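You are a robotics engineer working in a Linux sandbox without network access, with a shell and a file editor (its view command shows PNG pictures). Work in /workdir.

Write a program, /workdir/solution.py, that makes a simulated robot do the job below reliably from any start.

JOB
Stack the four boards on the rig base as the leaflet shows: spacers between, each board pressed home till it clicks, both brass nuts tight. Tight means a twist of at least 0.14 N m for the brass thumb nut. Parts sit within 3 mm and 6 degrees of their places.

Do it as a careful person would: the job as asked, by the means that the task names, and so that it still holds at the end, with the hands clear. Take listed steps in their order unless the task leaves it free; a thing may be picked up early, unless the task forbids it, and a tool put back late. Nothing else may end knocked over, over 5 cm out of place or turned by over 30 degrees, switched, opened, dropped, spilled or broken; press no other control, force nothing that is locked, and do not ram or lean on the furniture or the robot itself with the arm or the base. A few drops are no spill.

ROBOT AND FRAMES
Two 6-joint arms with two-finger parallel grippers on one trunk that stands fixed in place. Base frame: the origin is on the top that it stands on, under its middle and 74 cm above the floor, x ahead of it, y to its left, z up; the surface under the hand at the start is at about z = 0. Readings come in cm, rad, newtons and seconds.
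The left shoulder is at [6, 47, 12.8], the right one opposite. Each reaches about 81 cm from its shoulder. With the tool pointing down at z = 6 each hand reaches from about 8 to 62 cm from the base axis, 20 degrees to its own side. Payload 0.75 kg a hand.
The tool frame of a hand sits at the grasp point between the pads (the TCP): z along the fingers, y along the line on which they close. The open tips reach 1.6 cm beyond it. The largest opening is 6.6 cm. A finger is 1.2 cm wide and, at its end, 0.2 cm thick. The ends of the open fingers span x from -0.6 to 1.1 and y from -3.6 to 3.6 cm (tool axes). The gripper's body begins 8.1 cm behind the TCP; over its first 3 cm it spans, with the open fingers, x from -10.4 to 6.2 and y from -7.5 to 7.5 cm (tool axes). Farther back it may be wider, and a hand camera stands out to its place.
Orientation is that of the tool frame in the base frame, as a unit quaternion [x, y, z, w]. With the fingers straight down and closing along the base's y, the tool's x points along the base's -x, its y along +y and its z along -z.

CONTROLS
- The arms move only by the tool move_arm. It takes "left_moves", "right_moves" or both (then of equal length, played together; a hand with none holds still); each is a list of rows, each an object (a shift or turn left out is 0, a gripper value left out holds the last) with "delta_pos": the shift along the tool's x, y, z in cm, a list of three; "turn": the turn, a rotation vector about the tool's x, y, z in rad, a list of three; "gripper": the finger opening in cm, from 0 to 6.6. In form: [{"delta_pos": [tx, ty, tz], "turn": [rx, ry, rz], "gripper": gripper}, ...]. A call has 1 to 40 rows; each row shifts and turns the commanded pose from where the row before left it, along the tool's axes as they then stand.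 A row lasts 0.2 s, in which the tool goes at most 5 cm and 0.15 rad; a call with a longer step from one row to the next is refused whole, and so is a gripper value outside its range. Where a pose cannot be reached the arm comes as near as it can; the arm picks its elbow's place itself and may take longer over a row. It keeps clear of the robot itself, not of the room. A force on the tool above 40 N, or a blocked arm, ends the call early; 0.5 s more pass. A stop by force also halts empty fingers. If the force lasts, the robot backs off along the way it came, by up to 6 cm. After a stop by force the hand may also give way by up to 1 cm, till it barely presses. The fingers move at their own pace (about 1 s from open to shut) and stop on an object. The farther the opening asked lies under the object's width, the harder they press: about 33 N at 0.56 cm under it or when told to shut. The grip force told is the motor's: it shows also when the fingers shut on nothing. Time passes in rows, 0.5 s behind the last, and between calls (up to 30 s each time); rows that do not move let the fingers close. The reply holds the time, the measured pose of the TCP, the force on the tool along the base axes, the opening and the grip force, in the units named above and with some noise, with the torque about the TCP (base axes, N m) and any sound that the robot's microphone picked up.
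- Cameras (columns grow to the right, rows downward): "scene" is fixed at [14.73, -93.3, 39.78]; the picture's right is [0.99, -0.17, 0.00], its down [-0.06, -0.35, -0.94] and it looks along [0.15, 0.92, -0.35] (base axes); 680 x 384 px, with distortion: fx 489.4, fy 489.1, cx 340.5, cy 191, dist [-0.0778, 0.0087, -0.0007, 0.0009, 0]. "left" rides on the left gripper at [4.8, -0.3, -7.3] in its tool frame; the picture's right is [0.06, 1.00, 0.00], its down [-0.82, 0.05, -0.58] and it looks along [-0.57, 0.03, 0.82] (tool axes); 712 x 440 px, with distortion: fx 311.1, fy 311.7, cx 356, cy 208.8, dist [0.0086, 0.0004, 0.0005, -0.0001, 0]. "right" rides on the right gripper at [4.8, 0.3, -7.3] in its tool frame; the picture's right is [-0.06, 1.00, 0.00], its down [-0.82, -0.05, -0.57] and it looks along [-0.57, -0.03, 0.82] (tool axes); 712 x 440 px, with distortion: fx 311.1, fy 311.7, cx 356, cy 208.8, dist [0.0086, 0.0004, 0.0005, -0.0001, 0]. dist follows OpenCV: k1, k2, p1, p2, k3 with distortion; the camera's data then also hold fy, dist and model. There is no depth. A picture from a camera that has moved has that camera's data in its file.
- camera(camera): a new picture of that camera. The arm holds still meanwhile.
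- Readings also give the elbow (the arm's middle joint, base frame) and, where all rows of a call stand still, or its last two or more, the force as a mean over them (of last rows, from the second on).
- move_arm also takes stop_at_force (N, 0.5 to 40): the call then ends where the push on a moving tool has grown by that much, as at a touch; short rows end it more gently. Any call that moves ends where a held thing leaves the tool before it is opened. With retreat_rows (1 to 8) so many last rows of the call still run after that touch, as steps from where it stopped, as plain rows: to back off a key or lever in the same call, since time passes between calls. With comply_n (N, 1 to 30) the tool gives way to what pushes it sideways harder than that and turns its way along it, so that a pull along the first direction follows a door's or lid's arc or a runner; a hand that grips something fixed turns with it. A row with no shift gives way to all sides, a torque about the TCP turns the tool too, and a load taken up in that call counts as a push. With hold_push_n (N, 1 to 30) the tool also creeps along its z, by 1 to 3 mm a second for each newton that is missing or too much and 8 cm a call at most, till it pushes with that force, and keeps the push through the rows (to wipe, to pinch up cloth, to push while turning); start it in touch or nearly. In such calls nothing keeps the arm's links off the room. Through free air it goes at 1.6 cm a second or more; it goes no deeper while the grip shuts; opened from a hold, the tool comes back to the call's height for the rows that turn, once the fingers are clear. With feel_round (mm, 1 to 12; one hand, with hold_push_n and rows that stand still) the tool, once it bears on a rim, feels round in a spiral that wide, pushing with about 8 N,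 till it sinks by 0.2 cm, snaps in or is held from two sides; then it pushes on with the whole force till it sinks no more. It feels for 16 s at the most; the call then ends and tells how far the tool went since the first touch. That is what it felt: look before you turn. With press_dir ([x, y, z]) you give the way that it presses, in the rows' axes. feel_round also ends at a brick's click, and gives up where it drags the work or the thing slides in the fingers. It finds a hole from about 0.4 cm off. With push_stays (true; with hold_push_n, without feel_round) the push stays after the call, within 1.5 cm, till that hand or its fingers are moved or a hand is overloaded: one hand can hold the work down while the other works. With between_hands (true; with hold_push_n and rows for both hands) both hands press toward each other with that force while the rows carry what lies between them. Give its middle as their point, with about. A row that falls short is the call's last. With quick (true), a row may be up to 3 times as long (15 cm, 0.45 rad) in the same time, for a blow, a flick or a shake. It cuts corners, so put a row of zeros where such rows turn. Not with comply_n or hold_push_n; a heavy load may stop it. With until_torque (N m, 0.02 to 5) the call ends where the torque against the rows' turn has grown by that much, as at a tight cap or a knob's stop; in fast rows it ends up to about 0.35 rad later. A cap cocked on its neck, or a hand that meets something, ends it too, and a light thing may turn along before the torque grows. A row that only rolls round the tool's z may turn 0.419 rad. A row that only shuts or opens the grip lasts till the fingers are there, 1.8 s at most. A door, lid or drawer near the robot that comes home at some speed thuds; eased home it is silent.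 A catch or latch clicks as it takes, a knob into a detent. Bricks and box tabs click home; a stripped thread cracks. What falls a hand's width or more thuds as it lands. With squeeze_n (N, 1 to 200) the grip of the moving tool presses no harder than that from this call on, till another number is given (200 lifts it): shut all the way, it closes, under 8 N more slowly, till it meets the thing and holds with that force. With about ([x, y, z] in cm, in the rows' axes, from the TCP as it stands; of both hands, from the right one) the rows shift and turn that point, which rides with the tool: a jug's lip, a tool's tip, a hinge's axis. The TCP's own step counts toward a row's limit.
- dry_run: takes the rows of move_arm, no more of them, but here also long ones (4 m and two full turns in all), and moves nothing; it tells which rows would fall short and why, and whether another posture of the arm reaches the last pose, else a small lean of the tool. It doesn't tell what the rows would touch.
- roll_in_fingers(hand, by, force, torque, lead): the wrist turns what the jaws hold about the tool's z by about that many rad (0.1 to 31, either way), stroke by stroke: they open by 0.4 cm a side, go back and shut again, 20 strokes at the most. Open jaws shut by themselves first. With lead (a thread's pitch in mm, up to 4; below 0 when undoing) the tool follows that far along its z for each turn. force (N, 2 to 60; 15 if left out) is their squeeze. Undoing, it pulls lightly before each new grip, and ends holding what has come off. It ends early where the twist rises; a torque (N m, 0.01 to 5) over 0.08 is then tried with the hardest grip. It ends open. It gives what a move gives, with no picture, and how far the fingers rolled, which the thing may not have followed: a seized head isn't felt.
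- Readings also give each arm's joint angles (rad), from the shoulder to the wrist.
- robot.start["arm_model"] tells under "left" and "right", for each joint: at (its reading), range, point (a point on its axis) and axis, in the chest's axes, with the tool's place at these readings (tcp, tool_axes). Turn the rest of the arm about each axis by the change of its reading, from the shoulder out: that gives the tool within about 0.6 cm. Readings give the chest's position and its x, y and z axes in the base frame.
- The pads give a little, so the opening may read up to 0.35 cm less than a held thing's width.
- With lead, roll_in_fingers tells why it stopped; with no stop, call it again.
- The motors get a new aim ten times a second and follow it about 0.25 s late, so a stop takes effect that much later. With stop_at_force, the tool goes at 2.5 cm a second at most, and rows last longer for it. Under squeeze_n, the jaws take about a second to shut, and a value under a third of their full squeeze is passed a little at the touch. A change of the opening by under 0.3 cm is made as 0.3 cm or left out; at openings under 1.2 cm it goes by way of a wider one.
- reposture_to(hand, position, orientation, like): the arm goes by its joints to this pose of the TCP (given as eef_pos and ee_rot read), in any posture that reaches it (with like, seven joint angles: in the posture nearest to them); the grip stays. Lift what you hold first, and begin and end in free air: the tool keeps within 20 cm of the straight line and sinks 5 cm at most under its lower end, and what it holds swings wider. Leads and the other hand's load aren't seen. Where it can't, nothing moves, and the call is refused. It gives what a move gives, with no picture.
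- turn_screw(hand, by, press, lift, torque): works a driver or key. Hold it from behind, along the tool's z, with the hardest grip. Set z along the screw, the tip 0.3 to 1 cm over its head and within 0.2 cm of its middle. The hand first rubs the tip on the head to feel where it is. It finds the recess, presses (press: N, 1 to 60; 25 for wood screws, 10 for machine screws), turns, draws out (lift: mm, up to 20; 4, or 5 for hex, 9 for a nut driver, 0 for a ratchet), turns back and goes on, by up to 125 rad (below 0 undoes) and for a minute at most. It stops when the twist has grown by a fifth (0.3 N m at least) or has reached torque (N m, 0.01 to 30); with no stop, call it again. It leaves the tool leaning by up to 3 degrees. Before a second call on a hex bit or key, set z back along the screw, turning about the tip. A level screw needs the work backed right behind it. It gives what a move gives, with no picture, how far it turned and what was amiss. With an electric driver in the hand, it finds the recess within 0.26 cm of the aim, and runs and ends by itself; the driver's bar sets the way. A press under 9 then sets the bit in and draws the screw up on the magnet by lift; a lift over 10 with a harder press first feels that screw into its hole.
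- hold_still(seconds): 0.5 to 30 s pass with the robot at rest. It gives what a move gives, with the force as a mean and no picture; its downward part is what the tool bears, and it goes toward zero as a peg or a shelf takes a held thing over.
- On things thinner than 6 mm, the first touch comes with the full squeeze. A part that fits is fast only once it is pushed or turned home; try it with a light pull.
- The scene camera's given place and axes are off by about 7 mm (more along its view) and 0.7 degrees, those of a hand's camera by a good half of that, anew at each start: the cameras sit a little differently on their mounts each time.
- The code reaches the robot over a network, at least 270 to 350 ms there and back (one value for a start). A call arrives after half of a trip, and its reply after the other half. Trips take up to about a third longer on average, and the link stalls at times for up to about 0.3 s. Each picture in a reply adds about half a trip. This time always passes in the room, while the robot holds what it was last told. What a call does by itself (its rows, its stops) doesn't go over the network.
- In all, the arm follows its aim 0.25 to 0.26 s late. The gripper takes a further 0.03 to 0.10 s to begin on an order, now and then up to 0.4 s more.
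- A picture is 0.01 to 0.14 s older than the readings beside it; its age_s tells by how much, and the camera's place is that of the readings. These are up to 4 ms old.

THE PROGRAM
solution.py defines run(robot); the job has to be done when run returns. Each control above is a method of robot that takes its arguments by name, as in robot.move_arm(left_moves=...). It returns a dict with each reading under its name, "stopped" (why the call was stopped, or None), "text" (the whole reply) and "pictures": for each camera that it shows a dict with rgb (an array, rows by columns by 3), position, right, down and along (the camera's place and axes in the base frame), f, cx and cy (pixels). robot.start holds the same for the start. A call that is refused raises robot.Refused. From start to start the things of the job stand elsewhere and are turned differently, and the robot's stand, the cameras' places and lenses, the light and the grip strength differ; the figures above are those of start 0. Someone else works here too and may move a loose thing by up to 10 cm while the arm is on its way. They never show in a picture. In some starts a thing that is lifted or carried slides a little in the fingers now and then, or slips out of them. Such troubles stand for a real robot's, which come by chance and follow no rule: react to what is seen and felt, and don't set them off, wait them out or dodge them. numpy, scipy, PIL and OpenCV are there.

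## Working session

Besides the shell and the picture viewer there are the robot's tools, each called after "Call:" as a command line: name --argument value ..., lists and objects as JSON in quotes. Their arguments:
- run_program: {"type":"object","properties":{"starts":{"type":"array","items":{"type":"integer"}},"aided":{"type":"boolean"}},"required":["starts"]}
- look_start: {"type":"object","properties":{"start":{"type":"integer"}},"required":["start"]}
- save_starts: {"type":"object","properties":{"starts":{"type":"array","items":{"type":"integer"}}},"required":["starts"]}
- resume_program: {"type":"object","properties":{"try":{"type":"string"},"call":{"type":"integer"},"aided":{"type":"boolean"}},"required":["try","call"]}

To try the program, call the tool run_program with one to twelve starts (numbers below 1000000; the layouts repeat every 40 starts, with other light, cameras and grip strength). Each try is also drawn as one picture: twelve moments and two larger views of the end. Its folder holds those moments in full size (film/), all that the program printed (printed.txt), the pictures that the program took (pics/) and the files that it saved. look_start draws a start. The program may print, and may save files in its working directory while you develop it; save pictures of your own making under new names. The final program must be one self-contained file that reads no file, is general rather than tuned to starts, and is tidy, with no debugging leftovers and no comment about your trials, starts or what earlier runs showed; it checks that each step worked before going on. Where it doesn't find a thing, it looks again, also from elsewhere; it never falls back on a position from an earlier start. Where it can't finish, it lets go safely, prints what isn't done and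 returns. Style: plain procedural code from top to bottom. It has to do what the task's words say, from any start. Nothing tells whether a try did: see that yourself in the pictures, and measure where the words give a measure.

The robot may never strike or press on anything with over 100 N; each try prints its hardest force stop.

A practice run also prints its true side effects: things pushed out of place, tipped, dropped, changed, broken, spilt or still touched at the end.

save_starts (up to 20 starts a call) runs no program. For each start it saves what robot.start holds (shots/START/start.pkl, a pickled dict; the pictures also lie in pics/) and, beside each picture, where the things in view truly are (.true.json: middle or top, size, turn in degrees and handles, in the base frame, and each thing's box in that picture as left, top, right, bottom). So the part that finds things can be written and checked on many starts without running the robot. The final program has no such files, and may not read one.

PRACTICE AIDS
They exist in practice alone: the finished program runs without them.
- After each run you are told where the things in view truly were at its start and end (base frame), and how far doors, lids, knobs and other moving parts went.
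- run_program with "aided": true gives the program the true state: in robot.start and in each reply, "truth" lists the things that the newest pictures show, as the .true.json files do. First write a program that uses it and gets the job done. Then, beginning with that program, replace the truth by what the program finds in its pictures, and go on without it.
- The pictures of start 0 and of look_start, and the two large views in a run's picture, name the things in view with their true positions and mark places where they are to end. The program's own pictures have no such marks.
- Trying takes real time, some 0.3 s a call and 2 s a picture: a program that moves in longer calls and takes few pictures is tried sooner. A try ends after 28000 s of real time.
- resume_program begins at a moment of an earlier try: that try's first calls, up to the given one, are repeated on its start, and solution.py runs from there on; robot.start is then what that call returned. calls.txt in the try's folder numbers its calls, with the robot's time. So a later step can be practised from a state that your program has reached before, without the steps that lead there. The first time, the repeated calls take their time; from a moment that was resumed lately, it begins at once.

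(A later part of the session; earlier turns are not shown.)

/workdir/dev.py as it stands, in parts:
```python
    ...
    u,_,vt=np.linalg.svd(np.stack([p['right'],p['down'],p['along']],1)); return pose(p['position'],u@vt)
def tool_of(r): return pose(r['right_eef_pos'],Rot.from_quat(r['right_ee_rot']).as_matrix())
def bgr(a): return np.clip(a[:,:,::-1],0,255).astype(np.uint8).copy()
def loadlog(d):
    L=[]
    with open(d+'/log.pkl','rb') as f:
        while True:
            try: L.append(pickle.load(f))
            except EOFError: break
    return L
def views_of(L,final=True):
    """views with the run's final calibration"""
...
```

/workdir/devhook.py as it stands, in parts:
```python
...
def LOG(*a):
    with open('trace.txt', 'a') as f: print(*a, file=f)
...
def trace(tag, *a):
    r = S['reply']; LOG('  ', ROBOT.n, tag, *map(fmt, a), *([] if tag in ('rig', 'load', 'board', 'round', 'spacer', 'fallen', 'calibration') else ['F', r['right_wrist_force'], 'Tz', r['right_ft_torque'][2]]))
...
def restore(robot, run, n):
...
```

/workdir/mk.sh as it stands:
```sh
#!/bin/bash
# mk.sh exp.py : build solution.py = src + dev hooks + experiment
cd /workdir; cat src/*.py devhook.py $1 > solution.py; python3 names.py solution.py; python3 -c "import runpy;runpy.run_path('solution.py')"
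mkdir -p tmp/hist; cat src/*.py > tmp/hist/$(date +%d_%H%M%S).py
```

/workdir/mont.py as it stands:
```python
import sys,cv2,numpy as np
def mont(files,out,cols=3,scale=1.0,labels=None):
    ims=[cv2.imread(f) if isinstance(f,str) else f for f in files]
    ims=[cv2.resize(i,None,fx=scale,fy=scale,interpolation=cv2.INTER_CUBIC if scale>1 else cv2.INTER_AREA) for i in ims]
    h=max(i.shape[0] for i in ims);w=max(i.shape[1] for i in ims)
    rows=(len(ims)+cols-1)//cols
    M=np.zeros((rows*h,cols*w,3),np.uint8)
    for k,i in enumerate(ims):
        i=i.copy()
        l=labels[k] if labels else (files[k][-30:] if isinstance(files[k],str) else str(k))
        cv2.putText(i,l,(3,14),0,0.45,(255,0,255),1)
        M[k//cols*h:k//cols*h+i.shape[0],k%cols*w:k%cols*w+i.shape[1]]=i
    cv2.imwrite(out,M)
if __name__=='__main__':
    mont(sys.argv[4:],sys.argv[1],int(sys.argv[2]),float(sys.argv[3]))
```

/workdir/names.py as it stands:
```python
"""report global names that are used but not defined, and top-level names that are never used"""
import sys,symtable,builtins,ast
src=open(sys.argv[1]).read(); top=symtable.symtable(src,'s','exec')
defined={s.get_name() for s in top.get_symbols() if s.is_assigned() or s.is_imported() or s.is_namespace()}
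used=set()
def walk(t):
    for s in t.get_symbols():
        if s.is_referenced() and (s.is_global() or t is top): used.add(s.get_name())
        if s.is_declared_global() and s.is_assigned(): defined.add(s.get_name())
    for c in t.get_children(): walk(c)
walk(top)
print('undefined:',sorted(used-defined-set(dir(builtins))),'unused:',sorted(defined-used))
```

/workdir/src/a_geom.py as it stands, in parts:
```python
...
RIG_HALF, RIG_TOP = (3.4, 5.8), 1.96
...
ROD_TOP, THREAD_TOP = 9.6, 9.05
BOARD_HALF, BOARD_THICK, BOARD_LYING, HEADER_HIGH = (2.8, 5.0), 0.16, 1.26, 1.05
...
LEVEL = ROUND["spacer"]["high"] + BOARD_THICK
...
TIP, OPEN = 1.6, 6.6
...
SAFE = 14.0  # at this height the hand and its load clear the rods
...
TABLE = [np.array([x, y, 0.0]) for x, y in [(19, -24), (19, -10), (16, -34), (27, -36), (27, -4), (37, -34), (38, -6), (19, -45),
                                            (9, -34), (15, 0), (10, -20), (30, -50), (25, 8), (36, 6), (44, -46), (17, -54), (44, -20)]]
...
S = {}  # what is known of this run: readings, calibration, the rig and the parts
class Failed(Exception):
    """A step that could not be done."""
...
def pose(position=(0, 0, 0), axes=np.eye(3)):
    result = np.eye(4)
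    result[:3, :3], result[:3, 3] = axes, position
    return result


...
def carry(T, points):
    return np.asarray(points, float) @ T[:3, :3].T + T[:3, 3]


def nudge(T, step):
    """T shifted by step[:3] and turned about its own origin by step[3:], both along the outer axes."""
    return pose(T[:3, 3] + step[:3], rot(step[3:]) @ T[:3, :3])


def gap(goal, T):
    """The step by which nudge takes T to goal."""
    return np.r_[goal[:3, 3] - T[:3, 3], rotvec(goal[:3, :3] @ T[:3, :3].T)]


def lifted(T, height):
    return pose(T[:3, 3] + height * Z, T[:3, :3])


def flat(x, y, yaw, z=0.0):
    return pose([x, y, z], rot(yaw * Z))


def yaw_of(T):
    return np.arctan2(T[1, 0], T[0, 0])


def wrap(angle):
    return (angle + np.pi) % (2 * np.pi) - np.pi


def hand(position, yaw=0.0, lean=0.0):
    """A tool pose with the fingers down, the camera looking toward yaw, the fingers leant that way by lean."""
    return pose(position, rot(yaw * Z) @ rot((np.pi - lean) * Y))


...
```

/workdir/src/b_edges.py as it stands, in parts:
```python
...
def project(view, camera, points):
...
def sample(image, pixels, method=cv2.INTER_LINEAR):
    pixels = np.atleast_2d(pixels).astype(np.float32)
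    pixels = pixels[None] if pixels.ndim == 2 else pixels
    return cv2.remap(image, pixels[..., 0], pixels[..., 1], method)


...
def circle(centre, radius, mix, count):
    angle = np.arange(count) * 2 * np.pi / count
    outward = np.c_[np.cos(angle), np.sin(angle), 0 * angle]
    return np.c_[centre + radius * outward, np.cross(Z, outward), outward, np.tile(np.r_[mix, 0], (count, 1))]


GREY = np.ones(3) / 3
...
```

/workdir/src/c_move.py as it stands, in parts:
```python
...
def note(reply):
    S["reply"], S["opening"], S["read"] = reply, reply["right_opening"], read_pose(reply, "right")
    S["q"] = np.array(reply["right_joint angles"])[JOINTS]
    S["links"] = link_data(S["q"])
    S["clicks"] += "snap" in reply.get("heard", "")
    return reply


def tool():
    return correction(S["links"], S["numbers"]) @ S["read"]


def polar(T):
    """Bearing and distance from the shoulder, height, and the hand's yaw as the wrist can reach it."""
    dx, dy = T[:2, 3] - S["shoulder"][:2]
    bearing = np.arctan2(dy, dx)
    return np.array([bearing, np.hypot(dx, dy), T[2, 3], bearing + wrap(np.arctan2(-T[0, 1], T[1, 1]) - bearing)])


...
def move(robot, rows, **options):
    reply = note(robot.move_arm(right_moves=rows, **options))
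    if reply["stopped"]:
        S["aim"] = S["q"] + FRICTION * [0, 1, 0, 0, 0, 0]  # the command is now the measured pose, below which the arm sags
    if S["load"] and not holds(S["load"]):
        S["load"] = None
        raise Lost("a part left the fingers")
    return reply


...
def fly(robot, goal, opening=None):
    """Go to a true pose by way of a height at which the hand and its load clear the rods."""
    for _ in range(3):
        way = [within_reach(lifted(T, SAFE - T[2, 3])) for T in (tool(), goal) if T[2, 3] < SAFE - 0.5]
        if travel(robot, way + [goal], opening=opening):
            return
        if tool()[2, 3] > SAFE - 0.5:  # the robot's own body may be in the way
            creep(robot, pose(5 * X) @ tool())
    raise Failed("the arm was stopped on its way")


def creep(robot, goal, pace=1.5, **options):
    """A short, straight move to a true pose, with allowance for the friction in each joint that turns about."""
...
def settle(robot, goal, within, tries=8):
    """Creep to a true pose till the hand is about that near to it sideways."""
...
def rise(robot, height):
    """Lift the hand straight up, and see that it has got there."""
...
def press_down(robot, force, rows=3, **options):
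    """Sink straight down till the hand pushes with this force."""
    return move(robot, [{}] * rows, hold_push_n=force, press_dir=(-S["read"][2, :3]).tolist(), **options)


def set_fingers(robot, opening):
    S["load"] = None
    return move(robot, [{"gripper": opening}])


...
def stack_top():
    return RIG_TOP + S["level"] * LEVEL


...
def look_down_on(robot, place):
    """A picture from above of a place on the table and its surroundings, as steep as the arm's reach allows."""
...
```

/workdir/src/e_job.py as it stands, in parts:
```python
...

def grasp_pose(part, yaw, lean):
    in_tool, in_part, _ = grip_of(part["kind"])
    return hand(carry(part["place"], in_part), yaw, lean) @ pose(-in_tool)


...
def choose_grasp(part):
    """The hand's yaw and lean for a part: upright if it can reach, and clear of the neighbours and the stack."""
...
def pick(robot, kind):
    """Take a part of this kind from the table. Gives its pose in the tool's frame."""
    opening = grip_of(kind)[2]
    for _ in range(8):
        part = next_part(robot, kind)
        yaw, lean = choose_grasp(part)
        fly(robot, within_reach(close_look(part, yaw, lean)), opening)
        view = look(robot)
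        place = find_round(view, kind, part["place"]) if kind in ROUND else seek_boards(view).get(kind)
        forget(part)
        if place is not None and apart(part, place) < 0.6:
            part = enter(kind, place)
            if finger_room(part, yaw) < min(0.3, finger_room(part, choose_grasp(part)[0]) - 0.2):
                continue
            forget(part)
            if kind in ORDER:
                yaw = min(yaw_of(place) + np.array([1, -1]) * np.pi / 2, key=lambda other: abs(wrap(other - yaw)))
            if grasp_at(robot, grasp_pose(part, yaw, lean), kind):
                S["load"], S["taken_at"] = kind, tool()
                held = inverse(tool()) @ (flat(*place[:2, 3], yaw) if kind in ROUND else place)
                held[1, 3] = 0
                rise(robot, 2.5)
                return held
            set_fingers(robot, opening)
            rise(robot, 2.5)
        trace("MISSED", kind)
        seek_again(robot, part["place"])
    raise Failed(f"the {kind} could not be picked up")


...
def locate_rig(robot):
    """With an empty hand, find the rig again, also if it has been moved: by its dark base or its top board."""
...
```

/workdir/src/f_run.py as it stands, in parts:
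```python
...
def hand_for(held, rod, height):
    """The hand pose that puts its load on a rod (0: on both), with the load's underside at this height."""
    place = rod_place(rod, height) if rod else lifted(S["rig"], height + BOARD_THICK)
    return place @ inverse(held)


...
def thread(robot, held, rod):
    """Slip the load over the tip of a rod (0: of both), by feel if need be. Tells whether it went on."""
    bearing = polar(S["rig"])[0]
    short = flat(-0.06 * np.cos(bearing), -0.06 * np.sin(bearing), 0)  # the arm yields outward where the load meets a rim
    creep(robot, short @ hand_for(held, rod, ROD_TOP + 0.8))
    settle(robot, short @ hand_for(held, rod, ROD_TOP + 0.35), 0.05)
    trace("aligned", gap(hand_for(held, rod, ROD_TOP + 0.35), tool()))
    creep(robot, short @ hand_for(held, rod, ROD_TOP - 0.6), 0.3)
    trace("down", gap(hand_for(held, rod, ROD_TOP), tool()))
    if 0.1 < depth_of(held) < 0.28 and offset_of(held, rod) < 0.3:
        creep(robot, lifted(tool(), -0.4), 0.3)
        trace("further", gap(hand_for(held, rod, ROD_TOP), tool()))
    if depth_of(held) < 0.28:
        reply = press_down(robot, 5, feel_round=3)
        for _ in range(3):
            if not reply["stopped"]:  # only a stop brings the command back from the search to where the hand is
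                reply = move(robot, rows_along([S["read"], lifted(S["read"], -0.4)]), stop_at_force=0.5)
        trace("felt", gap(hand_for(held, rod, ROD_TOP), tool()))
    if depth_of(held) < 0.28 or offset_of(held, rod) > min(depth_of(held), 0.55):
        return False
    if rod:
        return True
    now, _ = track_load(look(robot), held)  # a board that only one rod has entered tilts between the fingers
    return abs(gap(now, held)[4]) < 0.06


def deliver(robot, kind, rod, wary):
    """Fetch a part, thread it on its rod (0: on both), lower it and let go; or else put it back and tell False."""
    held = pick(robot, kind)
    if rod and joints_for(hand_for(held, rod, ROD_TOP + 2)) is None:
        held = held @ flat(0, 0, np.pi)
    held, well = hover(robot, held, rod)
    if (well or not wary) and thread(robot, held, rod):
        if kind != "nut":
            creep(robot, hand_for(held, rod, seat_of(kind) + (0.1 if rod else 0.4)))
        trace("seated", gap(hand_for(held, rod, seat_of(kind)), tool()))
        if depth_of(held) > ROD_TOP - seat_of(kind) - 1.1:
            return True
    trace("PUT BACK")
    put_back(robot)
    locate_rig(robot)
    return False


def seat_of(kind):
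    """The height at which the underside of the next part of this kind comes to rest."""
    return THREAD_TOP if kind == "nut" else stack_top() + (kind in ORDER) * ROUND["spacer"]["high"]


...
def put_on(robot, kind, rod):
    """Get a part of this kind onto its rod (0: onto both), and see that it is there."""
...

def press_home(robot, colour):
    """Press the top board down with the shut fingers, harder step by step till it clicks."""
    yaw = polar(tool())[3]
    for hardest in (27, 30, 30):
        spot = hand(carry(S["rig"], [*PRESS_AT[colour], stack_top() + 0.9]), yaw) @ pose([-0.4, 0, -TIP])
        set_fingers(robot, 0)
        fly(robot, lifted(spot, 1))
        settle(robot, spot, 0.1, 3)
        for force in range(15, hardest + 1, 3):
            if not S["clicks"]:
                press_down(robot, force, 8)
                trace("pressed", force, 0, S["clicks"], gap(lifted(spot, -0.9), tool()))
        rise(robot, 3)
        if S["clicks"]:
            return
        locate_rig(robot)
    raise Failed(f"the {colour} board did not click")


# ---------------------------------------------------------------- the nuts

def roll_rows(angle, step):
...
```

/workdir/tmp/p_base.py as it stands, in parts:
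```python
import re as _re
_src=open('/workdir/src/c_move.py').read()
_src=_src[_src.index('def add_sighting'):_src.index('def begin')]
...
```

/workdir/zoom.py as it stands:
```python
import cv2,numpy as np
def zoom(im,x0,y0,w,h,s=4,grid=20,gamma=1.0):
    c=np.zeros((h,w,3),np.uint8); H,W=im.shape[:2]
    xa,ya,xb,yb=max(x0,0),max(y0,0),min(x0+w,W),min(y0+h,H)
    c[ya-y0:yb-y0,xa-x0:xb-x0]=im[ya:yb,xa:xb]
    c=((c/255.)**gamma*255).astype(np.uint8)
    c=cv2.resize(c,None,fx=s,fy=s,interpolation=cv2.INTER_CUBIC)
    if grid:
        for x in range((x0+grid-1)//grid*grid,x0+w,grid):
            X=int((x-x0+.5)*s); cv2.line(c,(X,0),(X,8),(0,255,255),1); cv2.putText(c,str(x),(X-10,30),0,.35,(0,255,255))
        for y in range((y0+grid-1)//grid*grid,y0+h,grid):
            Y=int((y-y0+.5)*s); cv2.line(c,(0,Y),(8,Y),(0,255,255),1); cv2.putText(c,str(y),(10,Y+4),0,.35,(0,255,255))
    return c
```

View /workdir/runs/027_start431/film.png

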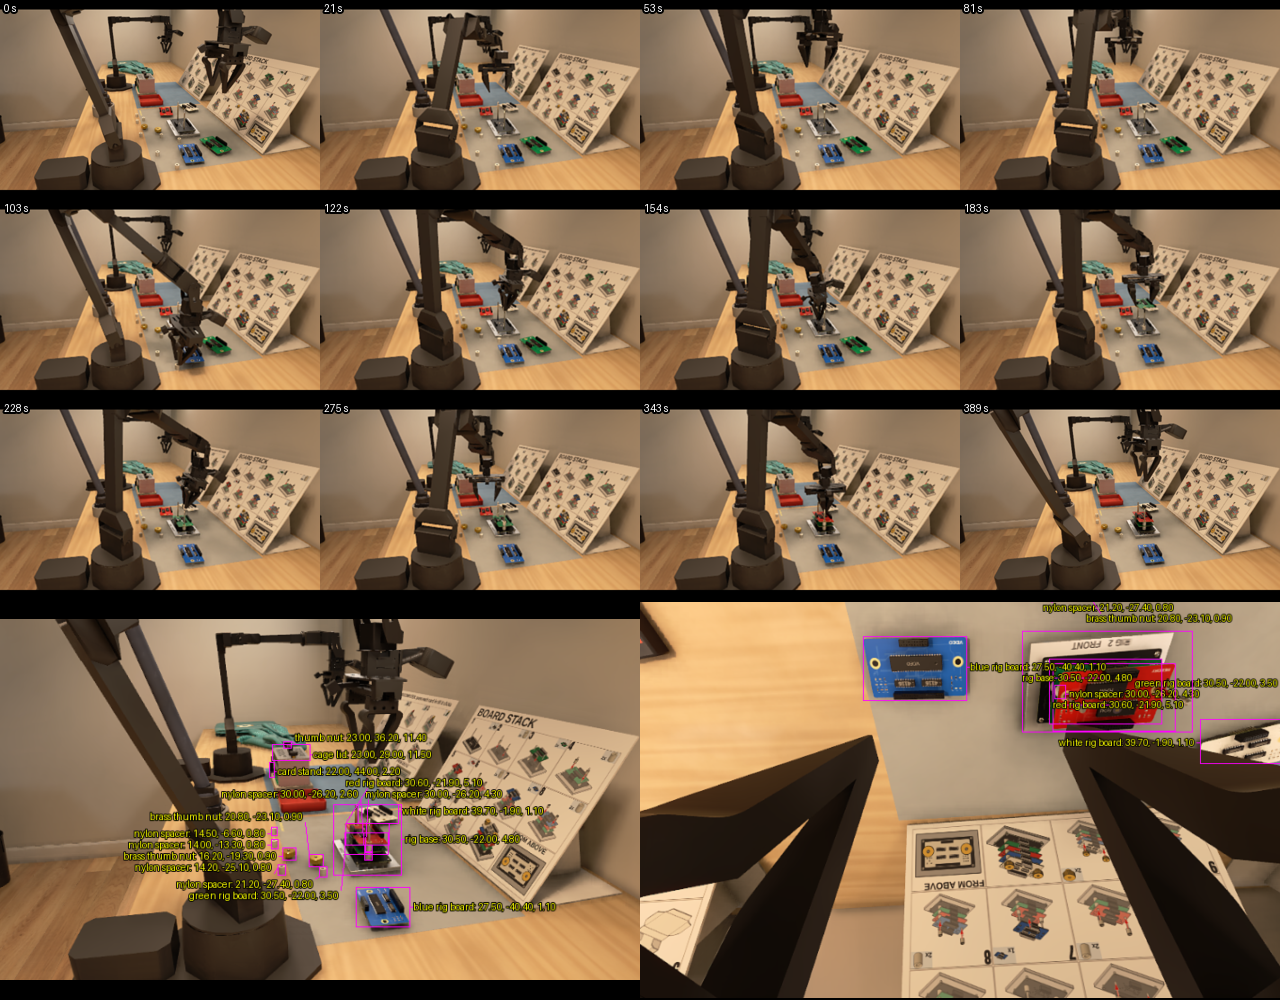

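```bash
cd /workdir && cat > tmp/t63.py <<'E'
import sys,glob,re,collections; sys.path.insert(0,'/workdir')
from dev import *
R=collections.defaultdict(list)
for d in sorted(sum([glob.glob('runs/'+g) for g in sys.argv[1:]],[])):
    calls={e[1]:e for e in loadlog(d) if e[0]=='call'}; k=None
    for l in open(d+'/trace.txt'):
        w=l.split()
        if len(w)<2: continue
        if w[1]=='put_on': k=w[2]; row=None
        if w[1]=='pressed':
            T=calls[int(w[0])][4].get('truth',[]); t=[t for t in T if t['name']==k+' rig board']
            if row is None: row=[]; R[k].append((d[5:8]+'_'+d[14:],row))
            v=np.array(re.search(r'\[(.*?)\]',l).group(1).split(),float)
            row.append('%s:%s%s'%(w[2],t[0]['tilt'] if t else '?','c' if w[4]!='0' else ''))
for k in R:
    print(k,collections.Counter(' '.join(r) for _,r in R[k]).most_common())
E
python3 tmp/t63.py '025*' '027*'; echo; python3 tmp/t63.py '021*' '022*' '024*'
python3 - <<'E'
import sys; sys.path.insert(0,'/workdir')
from dev import *
L=loadlog('runs/027_start114'); V=[v for v in views_of(L) if v['tag']=='is_in_place']
tiles=[]
for v in V:
    lv=v['S']['level']
for lv in range(4):
    v=[v for v in V if v['S']['level']==lv][-1]; rig=v['S']['rig']; z=RIG_TOP+(lv+1)*LEVEL+0.15+0.4
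    s=45; xs=np.arange(-3.2,3.2,1/s); ys=np.arange(-5.2,5.2,1/s)
    g=np.stack(np.meshgrid(xs,ys,[z]),-1)[:,:,0]; im=bgr(sample(v['rgb'],project(v,v['camera'],carry(rig,g))))
    for x in range(-3,4):
        for y in range(-5,6): cv2.circle(im,(int((x+3.2)*s),int((y+5.2)*s)),2 if x or y else 4,(255,0,255),-1)
    tiles.append(im)
cv2.imwrite('tmp/a.png',np.hstack(tiles))
E
```

```text
green [('15:0c', 24)]
red [('15:0c', 23), ('15:6 18:6 21:6 24:6 27:6 15:6 18:6 21:6 24:6 27:6 30:6 15:6 18:6 21:6 24:6 27:6 30:6', 1)]
blue [('15:0c', 17), ('15:0 18:0 21:0c', 3), ('15:0 18:0c', 2), ('15:0 18:0 21:0 24:0c', 1)]
white [('15:0c', 18), ('15:0 18:0c', 4)]

green [('18:0c', 13)]
red [('18:0c', 12), ('18:0 28:0c', 1)]
blue [('18:0c', 11), ('18:0 28:0c', 2)]
white [('18:0c', 11), ('18:0 28:0c', 1)]
```

View /workdir/tmp/a.png

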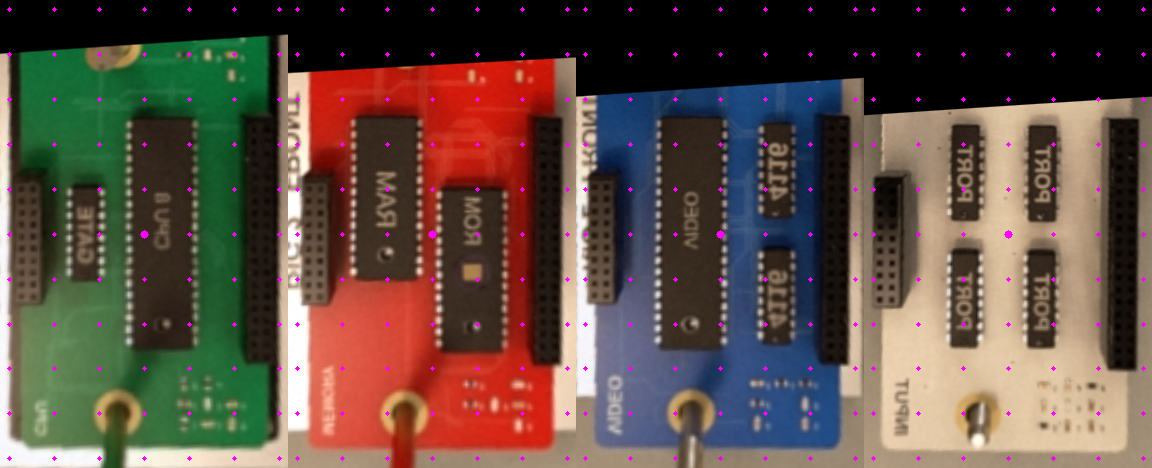

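```bash
cd /workdir && python3 - <<'E'
import sys; sys.path.insert(0,'/workdir')
from dev import *
for d,ns in (('runs/027_start141',range(272,300)),):
    for e in loadlog(d):
        if e[0]=='call' and e[1] in ns and 'right_eef_pos' in e[4]:
            print(e[1],e[2],len(e[3].get('right_moves',[])),e[4]['right_eef_pos'],e[4]['right_opening'],np.round(e[4]['right_joint angles'],2),[l[12:260].replace('out of reach, approached as far as the arm can','OOR') for l in e[4]['text'].split('\n') if 'reach' in l][:1])
E
```

```text
272 move_arm 20 [45.74, -11.25, 8.31] 6.57 [ 0.75  0.73  0.    0.94 -0.05  1.52 -0.99] []
274 move_arm 13 [41.28, -12.81, 19.53] 6.57 [ 0.79  0.45  0.    1.05 -0.04  1.6  -0.07] []
276 move_arm 2 [41.25, -12.86, 19.8] 6.57 [ 0.79  0.43  0.    1.06 -0.05  1.59 -0.07] []
278 move_arm 11 [18.76, -26.9, 24.31] 6.57 [ 1.06 -0.38  0.    1.9  -0.06  1.65 -0.05] []
280 move_arm 7 [19.41, -12.24, 23.44] 6.57 [ 1.23  0.08  0.    1.45 -0.05  1.67 -0.06] []
282 move_arm 11 [15.71, -36.78, 23.94] 6.57 [ 0.88 -0.71  0.    2.13 -0.05  1.74 -0.1 ] []
284 move_arm 6 [25.54, -38.27, 23.45] 6.57 [ 0.46 -0.44  0.    1.98 -0.04  1.66 -0.07] []
286 move_arm 14 [27.53, -6.83, 23.99] 6.57 [ 1.1   0.4   0.    0.98 -0.06  1.82 -0.07] []
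288 move_arm 13 [35.24, -36.08, 24.1] 6.57 [ 0.38 -0.13  0.    1.68 -0.04  1.63 -0.07] []
290 move_arm 12 [37.37, -8.3, 23.3] 6.57 [ 0.91  0.64  0.    0.6  -0.06  1.96 -0.06] []
292 move_arm 28 [37.93, -6.34, 21.89] 6.57 [0.9  0.85 0.   0.25 0.   2.12 0.32] ['ut of reach, approached as far as the arm can: row 6 (row 6: joint 5 at its end (1 is at the shoulder); short by 0.7 cm and 0.087 rad)']
293 move_arm 5 [38.12, -6.38, 20.67] 6.57 [0.9  0.84 0.   0.3  0.   2.09 0.32] ['ut of reach, approached as far as the arm can: row 1 (row 1: the arm is stretched; short by 1.2 cm and 0.0 rad)']
294 move_arm 25 [37.97, -6.3, 21.46] 6.57 [0.9  0.85 0.   0.27 0.02 2.11 0.39] ['ut of reach, approached as far as the arm can: row 2 (row 2: the arm is stretched; short by 0.6 cm and 0.07 rad)']
295 move_arm 5 [38.16, -6.42, 21.21] 6.57 [0.89 0.86 0.   0.25 0.02 2.12 0.39] ['ut of reach, approached as far as the arm can: row 1 (row 1: the arm is stretched; short by 0.9 cm and 0.0 rad)']
296 move_arm 25 [38.37, -6.05, 19.89] 6.57 [0.89 0.88 0.   0.25 0.04 2.1  0.46] ['ut of reach, approached as far as the arm can: row 2 (row 2: the arm is stretched; short by 0.5 cm and 0.07 rad)']
297 move_arm 5 [38.42, -6.06, 19.91] 6.57 [0.89 0.88 0.   0.27 0.04 2.09 0.46] ['ut of reach, approached as far as the arm can: row 1 (row 1: the arm is stretched; short by 1.2 cm and 0.0 rad)']
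298 move_arm 14 [25.18, -37.65, 25.33] 6.57 [ 0.48 -0.47  0.    1.94 -0.03  1.68  0.42] []
299 move_arm 1 [25.17, -37.66, 25.32] 6.57 [ 0.48 -0.47  0.    1.94 -0.03  1.68  0.42] []
```

```bash
cd /workdir && awk '$1>=320 && $1<=462 || $2>=320 && $2<=462' runs/027_start183/trace.txt | grep -v "inch\|grip\|rolled\|torque grew" | cut -c1-170; python3 - <<'E'
import sys; sys.path.insert(0,'/workdir')
from dev import *
last=None
for e in loadlog('runs/027_start183'):
    if e[0]=='call' and 318<e[1]<460 and 'right_eef_pos' in e[4]:
        t=[(t['centre'],t.get('tilt')) for t in e[4].get('truth',[]) if 'brass' in t['name'] and t['centre'][2]<9 ]
        if t!=last: print(e[1],e[4]['right_eef_pos'],e[4]['right_opening'],t)
        last=t
E
```

```text
   320 round 0.80 32 [-0.03 -0.02 -0.05]
   328 load 0.83 44 [-0.8  0.2  0.8 -0.   1.1  0. ]
   328 rig [(0.96, 69), (0.96, 69), (0.95, 54), (0.95, 54)] [ 0.3 -0.1 -0.1 -0.  -0.   0. ]
   334 aligned [ 1.1  0.8  1.1  0.2 -0.3 -0.1] F [-5.5, -3.9, -1.3] Tz -0.06
   335 down [-3.6 -1.3  1.1 -0.6  0.5  0.1] F [2.2, 2.3, 11.3] Tz 0.01
  ! 336 move_arm None stopped in row 3 (right hand): it sank and bears again, or is held from two sides; the commanded pose is now t 2.23
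   336 felt [-6.3 -0.6  7.4 -0.1  0.1  0.7] F [-1.4, -0.6, -0.7] Tz -0.03
   336 PUT BACK F [-1.4, -0.6, -0.7] Tz -0.03
   344 rig [(0.91, 53), (0.91, 53), (0.9, 26), (0.9, 26)] [ 0.1 -0.   0.   0.   0.  -0. ]
   344 rig [(0.98, 61), (0.98, 61), (0.97, 34), (0.97, 34)] [ 0.1 -0.  -0.  -0.  -0.  -0. ]
   344 rig [(0.39, 47), (0.4, 48), (0.32, 22), (0.32, 22)] [ 49.7   0.7   0.2   0.   -0.  179.1]
   346 round 0.88 35 [-0.01 -0.03 -0.1 ]
   353 load 0.83 45 [-0.2  0.2  0.6 -0.   0.6 -0. ]
   353 rig [(0.92, 65), (0.92, 65), (0.93, 53), (0.93, 53)] [-0.3 -0.1  0.1 -0.  -0.   0. ]
   355 aligned [ 0.   0.7  0.  -0.1  0.1 -0. ] F [0.0, 1.9, 3.5] Tz -0.09
   356 down [-0.1  0.   5.3 -0.1 -0.   0. ] F [1.6, 0.4, 5.5] Tz 0.06
   356 seated [-0.1  0.  -0.2 -0.1 -0.   0. ] F [1.6, 0.4, 5.5] Tz 0.06
   360 round 0.95 38 [ 0.03 -0.02 -0.05]
360 tighten -1 t 630.7
   365 round 1.00 40 [-0.07 -0.01  0.05]
   375 round 0.97 39 [ 0.03 -0.02  0.06]
   384 round 0.97 39 [-0.01  0.    0.05]
   393 round 1.00 40 [ 0.01 -0.01  0.04]
   403 round 0.95 38 [-0.02  0.03  0.01]
   412 round 0.95 38 [ 0.04 -0.02  0.04]
   423 round 1.00 40 [-0.01  0.01  0.01]
434 put_on nut 1 t 815.6
436 stand_up nut t 821.5
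   438 fallen [(array([ 22.36, -16.53,   1.21]), array([0.37, 0.7 , 0.61]), np.float64(0.93))]
   450 fallen []
   452 round 0.82 33 [ 0.01 -0.02 -0.08]
   459 load 0.80 43 [-0.4  0.   0.8  0.1  0.8 -0. ]
   459 rig [(0.93, 70), (0.93, 70), (0.95, 53), (0.93, 52)] [ 0.4  0.1  0.1  0.  -0.   0.1]
   462 aligned [ 0.1  0.5 -0.1 -0.   0.3  0. ] F [-5.8, -6.2, -1.6] Tz -0.07
319 [23.72, -15.87, 6.8] 3.79 [([22.7, -17.2, 0.9], 0), ([25.0, -24.9, 0.9], 0)]
325 [22.89, -16.57, 1.86] 2.38 [([22.6, -17.2, 0.9], 0), ([25.0, -24.9, 0.9], 0)]
326 [22.95, -16.5, 4.24] 2.38 [([22.6, -17.1, 3.3], 0), ([25.0, -24.9, 0.9], 0)]
327 [35.61, -25.97, 12.78] 2.38 [([25.0, -24.9, 0.9], 0)]
337 [22.99, -16.64, 5.11] 2.23 [([22.6, -17.4, 4.4], 32), ([25.0, -24.9, 0.9], 0)]
338 [22.96, -16.74, 1.85] 2.23 [([22.6, -17.5, 1.1], 33), ([25.0, -24.9, 0.9], 0)]
339 [22.93, -16.78, 1.71] 3.82 [([22.7, -17.3, 1.0], 52), ([25.0, -24.9, 0.9], 0)]
350 [25.61, -24.61, 2.01] 2.38 [([22.7, -17.3, 1.0], 52), ([25.1, -25.0, 0.9], 0)]
351 [25.76, -24.54, 4.32] 2.38 [([22.7, -17.3, 1.0], 52), ([25.1, -24.9, 3.2], 0)]
352 [35.66, -26.0, 12.84] 2.38 [([22.7, -17.3, 1.0], 52)]
443 [23.45, -16.29, 1.42] 2.21 [([22.7, -17.4, 1.0], 52)]
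444 [22.63, -16.52, 4.96] 2.21 [([22.8, -17.0, 3.8], 1)]
445 [22.57, -16.61, 2.89] 2.21 [([22.8, -17.1, 1.7], 1)]
446 [22.58, -16.54, 2.3] 2.21 [([22.8, -17.0, 1.1], 0)]
447 [22.69, -16.45, 2.3] 4.31 [([22.8, -17.0, 0.9], 0)]
456 [23.24, -16.44, 2.05] 2.32 [([22.8, -17.1, 0.9], 0)]
457 [23.37, -16.43, 4.39] 2.32 [([22.9, -17.0, 3.2], 0)]
458 [35.7, -17.53, 12.92] 2.32 []
```

```bash
cd /workdir && python3 - <<'E'
s=open('src/c_move.py').read()
s=s.replace('''        if tool()[2, 3] > SAFE - 0.5:  # the robot's own body may be in the way
            creep(robot, pose(5 * X) @ tool())
''','''        if tool()[2, 3] > SAFE - 0.5:  # from the middle of its reach the arm has a better way
            creep(robot, pose([26, -26, SAFE + 2], tool()[:3, :3]), 2.5)
''')
open('src/c_move.py','w').write(s)
s=open('src/a_geom.py').read()
a=s.index('PRESS_AT'); b=s.index('\n',a)
s=s[:a]+'''# The x and the fingers' opening at which their tips bear on flat places of each board, and on its two headers.
PRESS_AT = {"green": (0.3, 0), "red": (-0.1, 1.7), "blue": (0.15, 1.9), "white": (0, 0), "headers": (-0.05, 4.85)}'''+s[b:]
open('src/a_geom.py','w').write(s)
s=open('src/f_run.py').read()
old=s[s.index('def press_home('):s.index('# ---------------------------------------------------------------- the nuts')]
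new='''def press_home(robot, colour):
    """Press the top board down with the fingertips, harder step by step till it clicks."""
    yaw = across(S["rig"], polar(tool())[3])
    for place in (colour, "headers", colour, "headers"):
        x, opening = PRESS_AT[place]
        spot = hand(carry(S["rig"], [x, 0, stack_top() + 0.9 + 0.6 * (place == "headers")]), yaw) @ pose([-0.4, 0, -TIP])
        set_fingers(robot, opening)
        fly(robot, lifted(spot, 1))
        settle(robot, spot, 0.08, 4)
        for force in range(15, 31, 3):
            if not S["clicks"]:
                press_down(robot, force, 8)
                trace("pressed", force, 0, S["clicks"], gap(lifted(spot, -0.9), tool()))
        rise(robot, 3)
        if S["clicks"]:
            return
        locate_rig(robot)
    raise Failed(f"the {colour} board did not click")


'''
s=s.replace(old,new)
s=s.replace('''    creep(robot, short @ hand_for(held, rod, ROD_TOP - 0.6), 0.3)
''','''    creep(robot, short @ hand_for(held, rod, ROD_TOP - (0.4 if S["load"] == "nut" else 0.6)), 0.3)
''')
s=s.replace('''        if kind != "nut":
            creep(robot, hand_for(held, rod, seat_of(kind) + (0.1 if rod else 0.4)))
''','''        creep(robot, hand_for(held, rod, seat_of(kind) + {"nut": 0, "spacer": 0.1}.get(kind, 0.4)))
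''')
open('src/f_run.py','w').write(s)
s=open('src/e_job.py').read()
s=s.replace('''                yaw = min(yaw_of(place) + np.array([1, -1]) * np.pi / 2, key=lambda other: abs(wrap(other - yaw)))
''','''                yaw = across(place, yaw)
''')
s=s.replace('''def grasp_pose(''','''def across(board, near):
    """Of the two yaws at which the fingers close across a board, the one nearer to near."""
    return min(yaw_of(board) + np.array([1, -1]) * np.pi / 2, key=lambda yaw: abs(wrap(yaw - near)))


def grasp_pose(''')
open('src/e_job.py','w').write(s)
E
cat > exp/e14.py <<'E'

def run(robot):
    robot = restore(robot, '027_start431', 175)
    S['level'] = 2
    PRESS_AT['red'] = PRESS_AT['headers']
    def show(): LOG([(t['name'][:3], t['centre'], t['tilt']) for t in robot.truth if t['name'] in ('red rig board', 'rig base')])
    show()
    try: press_home(robot, 'headers')
    except Exception: LOG(traceback.format_exc()[-300:])
    show()
E
./mk.sh exp/e14.py
```

```text
undefined: [] unused: ['copy', 'own', 'time']
```

Call:
resume_program --try "runs/027_start431" --call 175 --aided true

```text
start 431: the program ran to its end; ended at 334 s after 6 calls; force stops 0; side effects: none; picture: runs/028_start431/film.png
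truly, at the start (base frame, cm): nylon spacer middle [14.2, -25.1, 0.8], turned -122.0 degrees; nylon spacer middle [26.6, -31.7, 0.8], turned -19.0 degrees; nylon spacer middle [16.9, -11.3, 0.8], turned -97.0 degrees; nylon spacer middle [21.2, -27.4, 0.8], turned 166.0 degrees; nylon spacer middle [14.5, -6.6, 0.8], turned -108.0 degrees; nylon spacer middle [17.8, -38.3, 0.8], turned 119.0 degrees; nylon spacer middle [14.0, -13.3, 0.8], turned -102.0 degrees; nylon spacer middle [21.8, -45.9, 0.8], turned -116.0 degrees; green rig board middle [36.9, -37.4, 1.1], turned -77.0 degrees; red rig board middle [27.8, -5.0, 1.1], turned -97.0 degrees; blue rig board middle [27.5, -40.4, 1.1], turned -93.0 degrees; white rig board middle [39.7, -1.9, 1.1], turned -77.0 degrees; brass thumb nut middle [16.2, -19.3, 0.9], turned -99.0 degrees; brass thumb nut middle [20.8, -23.1, 0.9], turned 171.0 degrees; thumb nut middle [23.0, 36.2, 11.4], turned -90.0 degrees; cage lid middle [23.0, 29.0, 11.5], turned -90.0 degrees
truly, at the end (base frame, cm): nylon spacer middle [14.2, -25.1, 0.8], turned -122.0 degrees; nylon spacer middle [21.2, -27.4, 0.8], turned 166.0 degrees; nylon spacer middle [14.5, -6.6, 0.8], turned -108.0 degrees; nylon spacer middle [29.9, -26.2, 4.3], turned 91.0 degrees; nylon spacer middle [14.0, -13.3, 0.8], turned -102.0 degrees; nylon spacer middle [29.9, -26.2, 2.6], turned -126.0 degrees; green rig board middle [30.5, -22.0, 3.5], turned -90.0 degrees; red rig board middle [30.5, -22.0, 5.2], turned -90.0 degrees; blue rig board middle [27.5, -40.4, 1.1], turned -93.0 degrees; white rig board middle [39.7, -1.9, 1.1], turned -77.0 degrees; brass thumb nut middle [16.2, -19.3, 0.9], turned -99.0 degrees; brass thumb nut middle [20.8, -23.1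, 0.9], turned 171.0 degrees; rig base middle [30.5, -22.0, 4.8], turned -90.0 degrees; thumb nut middle [23.0, 36.2, 11.4], turned -90.0 degrees; leaflet middle [58.4, -24.2, 13.3], turned -89.0 degrees; cage lid middle [23.0, 29.0, 11.5], turned -90.0 degrees
```

```bash
cd /workdir && cat runs/028_start431/trace.txt | cut -c1-150; cat > exp/e15.py <<'E'

def run(robot):
    robot = restore(robot, '027_start141', 271)
    try: put_on(robot, 'white', 0); S['level'] += 1; press_home(robot, 'white')
    except Exception: LOG(traceback.format_exc()[-300:])
E
./mk.sh exp/e15.py
```

```text
[('red', [30.6, -22.0, 5.1], 5), ('rig', [30.5, -22.0, 4.8], 0)]
  ! 179 move_arm snap  4.8
   179 pressed 15 0 1 [-1.6  0.1 -2.8 -0.3  0.3 -0. ] F [-3.7, -1.3, 14.7] Tz -0.13
[('red', [30.5, -22.0, 5.2], 0), ('rig', [30.5, -22.0, 4.8], 0)]
undefined: [] unused: ['copy', 'own', 'time']
```

Call:
resume_program --try "runs/027_start141" --call 271 --aided true

```text
start 141: the program ran to its end; ended at 597 s after 59 calls; force stops 0; side effects: none; picture: runs/029_start141/film.png
truly, at the start (base frame, cm): nylon spacer middle [17.8, -24.0, 0.8], turned -114.0 degrees; nylon spacer middle [28.8, -31.7, 0.8], turned 175.0 degrees; nylon spacer middle [28.9, -10.0, 0.8], turned -107.0 degrees; nylon spacer middle [26.4, -26.2, 0.8], turned -58.0 degrees; nylon spacer middle [16.9, -17.2, 0.8], turned -92.0 degrees; nylon spacer middle [17.8, -32.9, 0.8], turned -107.0 degrees; nylon spacer middle [26.0, -1.3, 0.8], turned -97.0 degrees; nylon spacer middle [20.1, -35.8, 0.8], turned -53.0 degrees; green rig board middle [41.1, -37.0, 1.1], turned -86.0 degrees; red rig board middle [35.5, -4.6, 1.1], turned -101.0 degrees; blue rig board middle [32.2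, -41.9, 1.1], turned -100.0 degrees; white rig board middle [44.4, -8.2, 1.1], turned -84.0 degrees; brass thumb nut middle [27.3, -20.0, 0.9], turned -78.0 degrees; brass thumb nut middle [22.9, -21.5, 0.9], turned -104.0 degrees; thumb nut middle [28.0, 36.2, 11.4], turned -90.0 degrees; cage lid middle [28.0, 29.0, 11.5], turned -90.0 degrees
truly, at the end (base frame, cm): nylon spacer middle [34.9, -26.1, 7.7], turned -179.0 degrees; nylon spacer middle [34.9, -26.1, 2.6], turned -178.0 degrees; nylon spacer middle [34.9, -26.1, 4.3], turned -165.0 degrees; nylon spacer middle [34.9, -26.2, 6.0], turned -91.0 degrees; green rig board middle [35.5, -22.0, 3.5], turned -90.0 degrees; red rig board middle [35.5, -22.0, 5.2], turned -90.0 degrees; blue rig board middle [35.5, -22.0, 6.9], turned -90.0 degrees; white rig board middle [35.5, -22.0, 8.6], turned -90.0 degrees; brass thumb nut middle [27.3, -20.0, 0.9], turned -78.0 degrees; brass thumb nut middle [22.9, -21.5, 0.9], turned -104.0 degrees; rig base middle [35.5, -22.0, 4.8], turned -90.0 degrees; thumb nut middle [28.0, 36.2, 11.4], turned -90.0 degrees; leaflet middle [61.1, -27.3, 13.3], turned -88.0 degrees; cage lid middle [28.0, 29.0, 11.5], turned -90.0 degrees; card stand middle [27.0, 44.0, 2.2], turned -90.0 degrees; card cage middle [28.0, 29.0, 5.8], turned -90.0 degrees
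```

```bash
cd /workdir && cat > tmp/t64.py <<'E'
import sys,glob,re,collections; sys.path.insert(0,'/workdir')
from dev import *
seen=set()
for d in sorted(sum([glob.glob('runs/'+g) for g in sys.argv[1:]],[])):
    if not os.path.exists(d+'/trace.txt'): continue
    M=[l.split() for l in open(d+'/trace.txt') if 'MISSED' in l]
    if not M: continue
    C=[e for e in loadlog(d) if e[0]=='call' and e[4].get('truth')]
    for m in M:
        n=int(m[0]); key={'nut':'brass','spacer':'nylon'}.get(m[2],m[2]+' rig')
        def at(a,b): return {tuple(t['centre'][:2])+(t['yaw'],) for e in C if a<=e[1]<b for t in e[4]['truth'] if t['name'].startswith(key) and t['centre'][2]<1.5}
        A,B=at(0,n-1),at(n,n+25)
        new=[b for b in B if all(np.hypot(b[0]-a[0],b[1]-a[1])>1.5 for a in A)]
        old=[a for a in at(n-30,n-1) if all(np.hypot(b[0]-a[0],b[1]-a[1])>1.5 for b in B)]
        print(d[5:],n,m[2],old[:2],'->',new[:1])
E
python3 tmp/t64.py '018*' '020*' '021*' '022*' '025*' '027*'
python3 - <<'E'
import sys; sys.path.insert(0,'/workdir')
from dev import *
import dev
L=loadlog('runs/027_start141'); S.update([e for e in L if e[0]=='state'][-1][2]); S['parts']=[]; S['level']=3
print('     ',*['%4d'%y for y in range(-12,13,3)])
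for x in range(32,58,3):
    row=[]
    for y in range(-12,13,3):
        try: row.append('%4.1f'%choose_grasp(dict(kind='white',place=flat(x,y,0.1,BOARD_LYING)))[1])
        except Failed: row.append('   X')
    print(x,'  ',*row)
E
```

```text
025_start19 265 spacer [(16.5, -6.1, -78.0)] -> [(23.7, -6.6, -84.0)]
025_start6 106 spacer [(25.5, -8.4, -99.0)] -> []
027_start141 273 white [(44.4, -8.2, -84.0)] -> [(41.4, 1.1, -86.0)]
027_start303 220 blue [] -> []
027_start389 210 blue [(33.6, -38.9, -94.0)] -> []
027_start516 54 spacer [(21.4, -4.5, -145.0), (22.2, -32.0, -100.0)] -> [(19.5, -26.6, -103.0)]
       -12   -9   -6   -3    0    3    6    9   12
32     0.2 -0.0 -0.0 -0.0 -0.0 -0.0 -0.0  0.2 -0.3
35     0.2 -0.0 -0.0 -0.0 -0.0 -0.0  0.1 -0.2  0.4
38     0.2 -0.0 -0.0 -0.0 -0.0 -0.0  0.2 -0.3  0.5
41     0.3 -0.0 -0.0 -0.0 -0.0 -0.1  0.3 -0.4  0.7
44    -0.1 -0.0 -0.0 -0.0  0.1  0.3 -0.4  0.6    X
47    -0.1 -0.0 -0.0  0.1 -0.2  0.4  0.6    X    X
50    -0.0 -0.0  0.1 -0.2  0.4  0.6    X    X    X
53    -0.0 -0.1  0.3 -0.4  0.7    X    X    X    X
56     0.2  0.4 -0.5    X    X    X    X    X    X
```

```bash
cd /workdir && cat > tmp/t65.py <<'E'
import sys; sys.path.insert(0,'/workdir')
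from dev import *
import dev
L=loadlog('runs/027_start141'); V=views_of(L); S.update([e for e in L if e[0]=='state'][-1][2]); v0=[v for v in V if v['tag']=='next_part'][0]
def vw(place):
    G=[]; dev.fly=lambda r,g,o:G.append(g); dev.look=lambda r:None
    dev.look_down_on(None,place); v=dict(v0); v['camera']=G[0]@nudge(S['mount'],S['numbers'][6:12]); return v
def ok(v,P):
    P=np.atleast_2d(P); rays=P-v['camera'][:3,3]
    return (sample(v['clear'],project(v,v['camera'],P),cv2.INTER_NEAREST)[0]>0)&(-rays[:,2]>.62*np.linalg.norm(rays,axis=1))&(rays@v['camera'][:3,2]>1)
T=TABLE if len(sys.argv)<2 else TABLE+[np.array([*p,0.]) for p in eval(sys.argv[1])]
W=[vw(p) for p in T]; ys=range(15,-62,-3)
for kind in ('board','round'):
    print(kind,' ',*['%3d'%y for y in ys])
    for x in range(57,2,-3):
        row=[]
        for y in ys:
            r=np.hypot(x-6,y+47)
            if r>71 or r<13 or np.hypot(x,y)<10: row.append('   '); continue
            if kind=='board': P=carry(flat(x,y,0,1.26),[[a,b,0] for a in(-2,2) for b in(-4.9,0,4.9)])
            else: P=circle(np.array([x,y,1.6]),1.6,GREY,6)[:,:3]
            n=sum(ok(v,P).all() for v in W); row.append('%3d'%n if n else '  .')
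        print('%2d'%x,'    ',*row)
E
python3 tmp/t65.py
```

```text
board    15  12   9   6   3   0  -3  -6  -9 -12 -15 -18 -21 -24 -27 -30 -33 -36 -39 -42 -45 -48 -51 -54 -57 -60
57                            1   1   2   1   1   2   3   2   1   1   1   1   2   1   2   2   2   2   1   1   1
54                        1   .   .   2   1   2   2   3   1   2   3   3   3   2   .   1   2   2   2   1   1   2
51                    1   1   1   .   1   1   2   4   2   2   3   3   3   3   1   .   1   1   2   2   1   2   2
48                1   1   1   3   1   1   1   2   4   2   3   4   4   3   3   1   1   1   1   2   2   3   3   2
45            3   1   2   1   2   4   1   1   2   3   3   3   2   3   3   3   4   2   3   3   4   4   3   3   3
42            3   3   2   2   3   2   1   1   1   2   2   1   2   2   3   4   5   3   3   3   5   4   2   3   3
39        2   2   3   2   1   3   2   3   3   1   1   2   2   2   2   2   3   4   2   2   2   3   2   2   2   2
36        2   2   3   3   2   3   5   3   3   1   2   1   3   3   3   3   4   3   3   2   3   3   3   2   2   1
33        2   3   4   5   4   2   4   3   2   2   4   2   3   3   2   2   3   2   3   3   4   4   2   1   1   1
30        2   3   4   3   4   3   3   2   3   3   3   3   3   2   2   2   1   2   3   3   4   2   1   1   1   2
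27        4   3   3   4   2   3   4   2   3   3   2   2   3   2   2   2   2   1   3   2   1   .   .   1   2   2
24        3   3   4   4   4   5   2   2   3   3   3   2   4   3   3   2   2   1   2   .   1   .   .   .   1   1
21        3   3   4   2   4   5   3   4   3   3   4   4   4   3   1   1   1   1   1   .   2   2   2   .   2   2
18        4   3   3   3   3   3   2   2   3   3   3   4   3   3   2   2   2   2   1   1               2   2   1
15        1   1   1   2   3   2   1   2   1   2   2   2   3   1   2   3   3   2                           1   .
12        1   1   1   3   2   1   1   2   1   2   2   2   1   1   1   2   1                                   .
 9        .   1   1   2               2   1   2   2   2   1   1   2   1   1                                   .
 6        1   1   1                       1   2   3   2   1   2   1   1   1                                   .
 3        2   1                               1   .   1   1   .   .   .   .                                   .
round    15  12   9   6   3   0  -3  -6  -9 -12 -15 -18 -21 -24 -27 -30 -33 -36 -39 -42 -45 -48 -51 -54 -57 -60
57                            2   2   2   3   3   4   3   3   2   2   3   3   3   4   3   3   2   2   2   1   2
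54                        1   2   2   2   3   4   4   4   3   4   3   3   3   3   4   3   2   2   2   3   2   2
51                    1   2   2   3   2   3   4   5   7   5   4   3   3   4   4   3   2   2   2   3   3   2   2
48                3   1   3   4   4   2   4   4   6   6   5   4   4   4   5   4   4   1   2   3   3   3   4   4
45            3   3   3   3   4   4   4   3   5   5   6   5   5   4   4   4   5   5   3   5   5   5   5   4   4
42            3   4   3   5   4   4   5   4   5   4   5   7   6   3   5   5   5   5   3   5   5   6   5   5   4
39        2   3   3   4   5   5   6   5   5   5   5   5   5   4   5   5   5   4   4   2   4   5   5   4   3   3
36        4   3   3   4   6   7   6   5   5   5   4   4   6   5   5   4   5   6   6   4   4   4   4   4   3   3
33        3   5   5   5   7   8   6   6   5   4   4   5   3   4   6   5   4   6   4   5   4   4   4   2   3   2
30        4   3   4   6   8   7   7   5   5   4   4   5   4   4   4   4   3   5   6   5   5   4   4   2   2   2
27        4   6   5   5   6   7   4   5   4   4   5   3   3   3   4   3   3   4   5   5   4   3   2   2   2   2
24        5   5   5   8   7   5   5   6   3   4   5   5   5   4   3   3   2   4   5   4   3   1   1   1   1   1
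21        5   5   5   6   6   5   6   5   6   5   5   5   5   5   3   2   1   2   2   4   2   2   2   2   2   2
18        4   4   5   5   4   4   4   3   4   5   4   5   6   6   4   2   2   3   3   2               2   2   2
15        3   3   4   4   3   4   3   2   4   4   3   4   3   5   3   3   3   3                           2   1
12        2   2   4   3   3   3   3   2   3   2   3   3   3   4   3   2   2                                   1
 9        1   2   3   3               2   3   3   3   3   3   2   2   2   2                                   1
 6        2   2   3                       3   3   3   4   3   2   2   2   1                                   1
 3        2   2                               2   3   3   2   1   1   .   1                                   .
```

```bash
cd /workdir && python3 tmp/t65.py "[(25,-44),(25,-55),(47,-5),(48,-35),(28,-26),(36,-14),(38,-45)]" | head -16
```

```text
board    15  12   9   6   3   0  -3  -6  -9 -12 -15 -18 -21 -24 -27 -30 -33 -36 -39 -42 -45 -48 -51 -54 -57 -60
57                            3   2   3   1   1   2   4   2   1   1   3   2   3   2   3   3   4   3   2   2   2
54                        3   2   2   4   2   3   4   4   1   2   4   5   5   3   2   4   6   5   4   2   3   3
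51                    3   3   3   2   3   2   4   5   3   2   3   4   5   5   3   2   4   5   5   4   2   4   3
48                2   2   2   5   3   4   5   4   7   4   4   6   6   4   5   3   3   5   5   4   3   3   4   3
45            4   2   3   2   3   6   4   4   5   6   6   6   4   4   4   4   5   3   6   6   6   4   3   4   4
42            3   3   2   3   4   5   3   3   4   5   6   3   3   3   3   4   7   5   6   5   7   5   3   5   5
39        2   2   3   2   1   4   3   5   5   3   3   3   4   4   4   3   6   6   5   4   4   5   3   3   4   4
36        2   2   3   4   3   3   5   3   5   3   3   2   5   5   5   5   7   6   6   4   5   5   4   3   4   3
33        2   3   5   6   4   2   4   3   3   2   5   3   4   4   3   3   4   3   4   5   6   5   3   1   2   2
30        2   4   5   3   4   3   3   2   3   3   3   3   4   3   3   2   1   2   4   5   6   4   3   3   3   4
27        4   3   3   4   2   3   5   2   3   3   3   3   5   4   3   3   3   2   4   3   2   2   2   3   4   4
24        3   3   4   4   5   6   2   2   3   3   3   3   6   4   4   3   3   2   3   1   2   1   1   2   3   3
21        3   3   4   3   5   5   3   4   3   3   5   5   5   4   2   2   2   1   1   .   2   2   2   .   2   3
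18        4   3   4   4   3   3   2   2   4   4   4   4   3   3   2   2   2   2   1   1               2   2   1
15        1   1   1   2   3   2   2   3   2   2   2   2   3   1   2   3   3   2                           1   .
```

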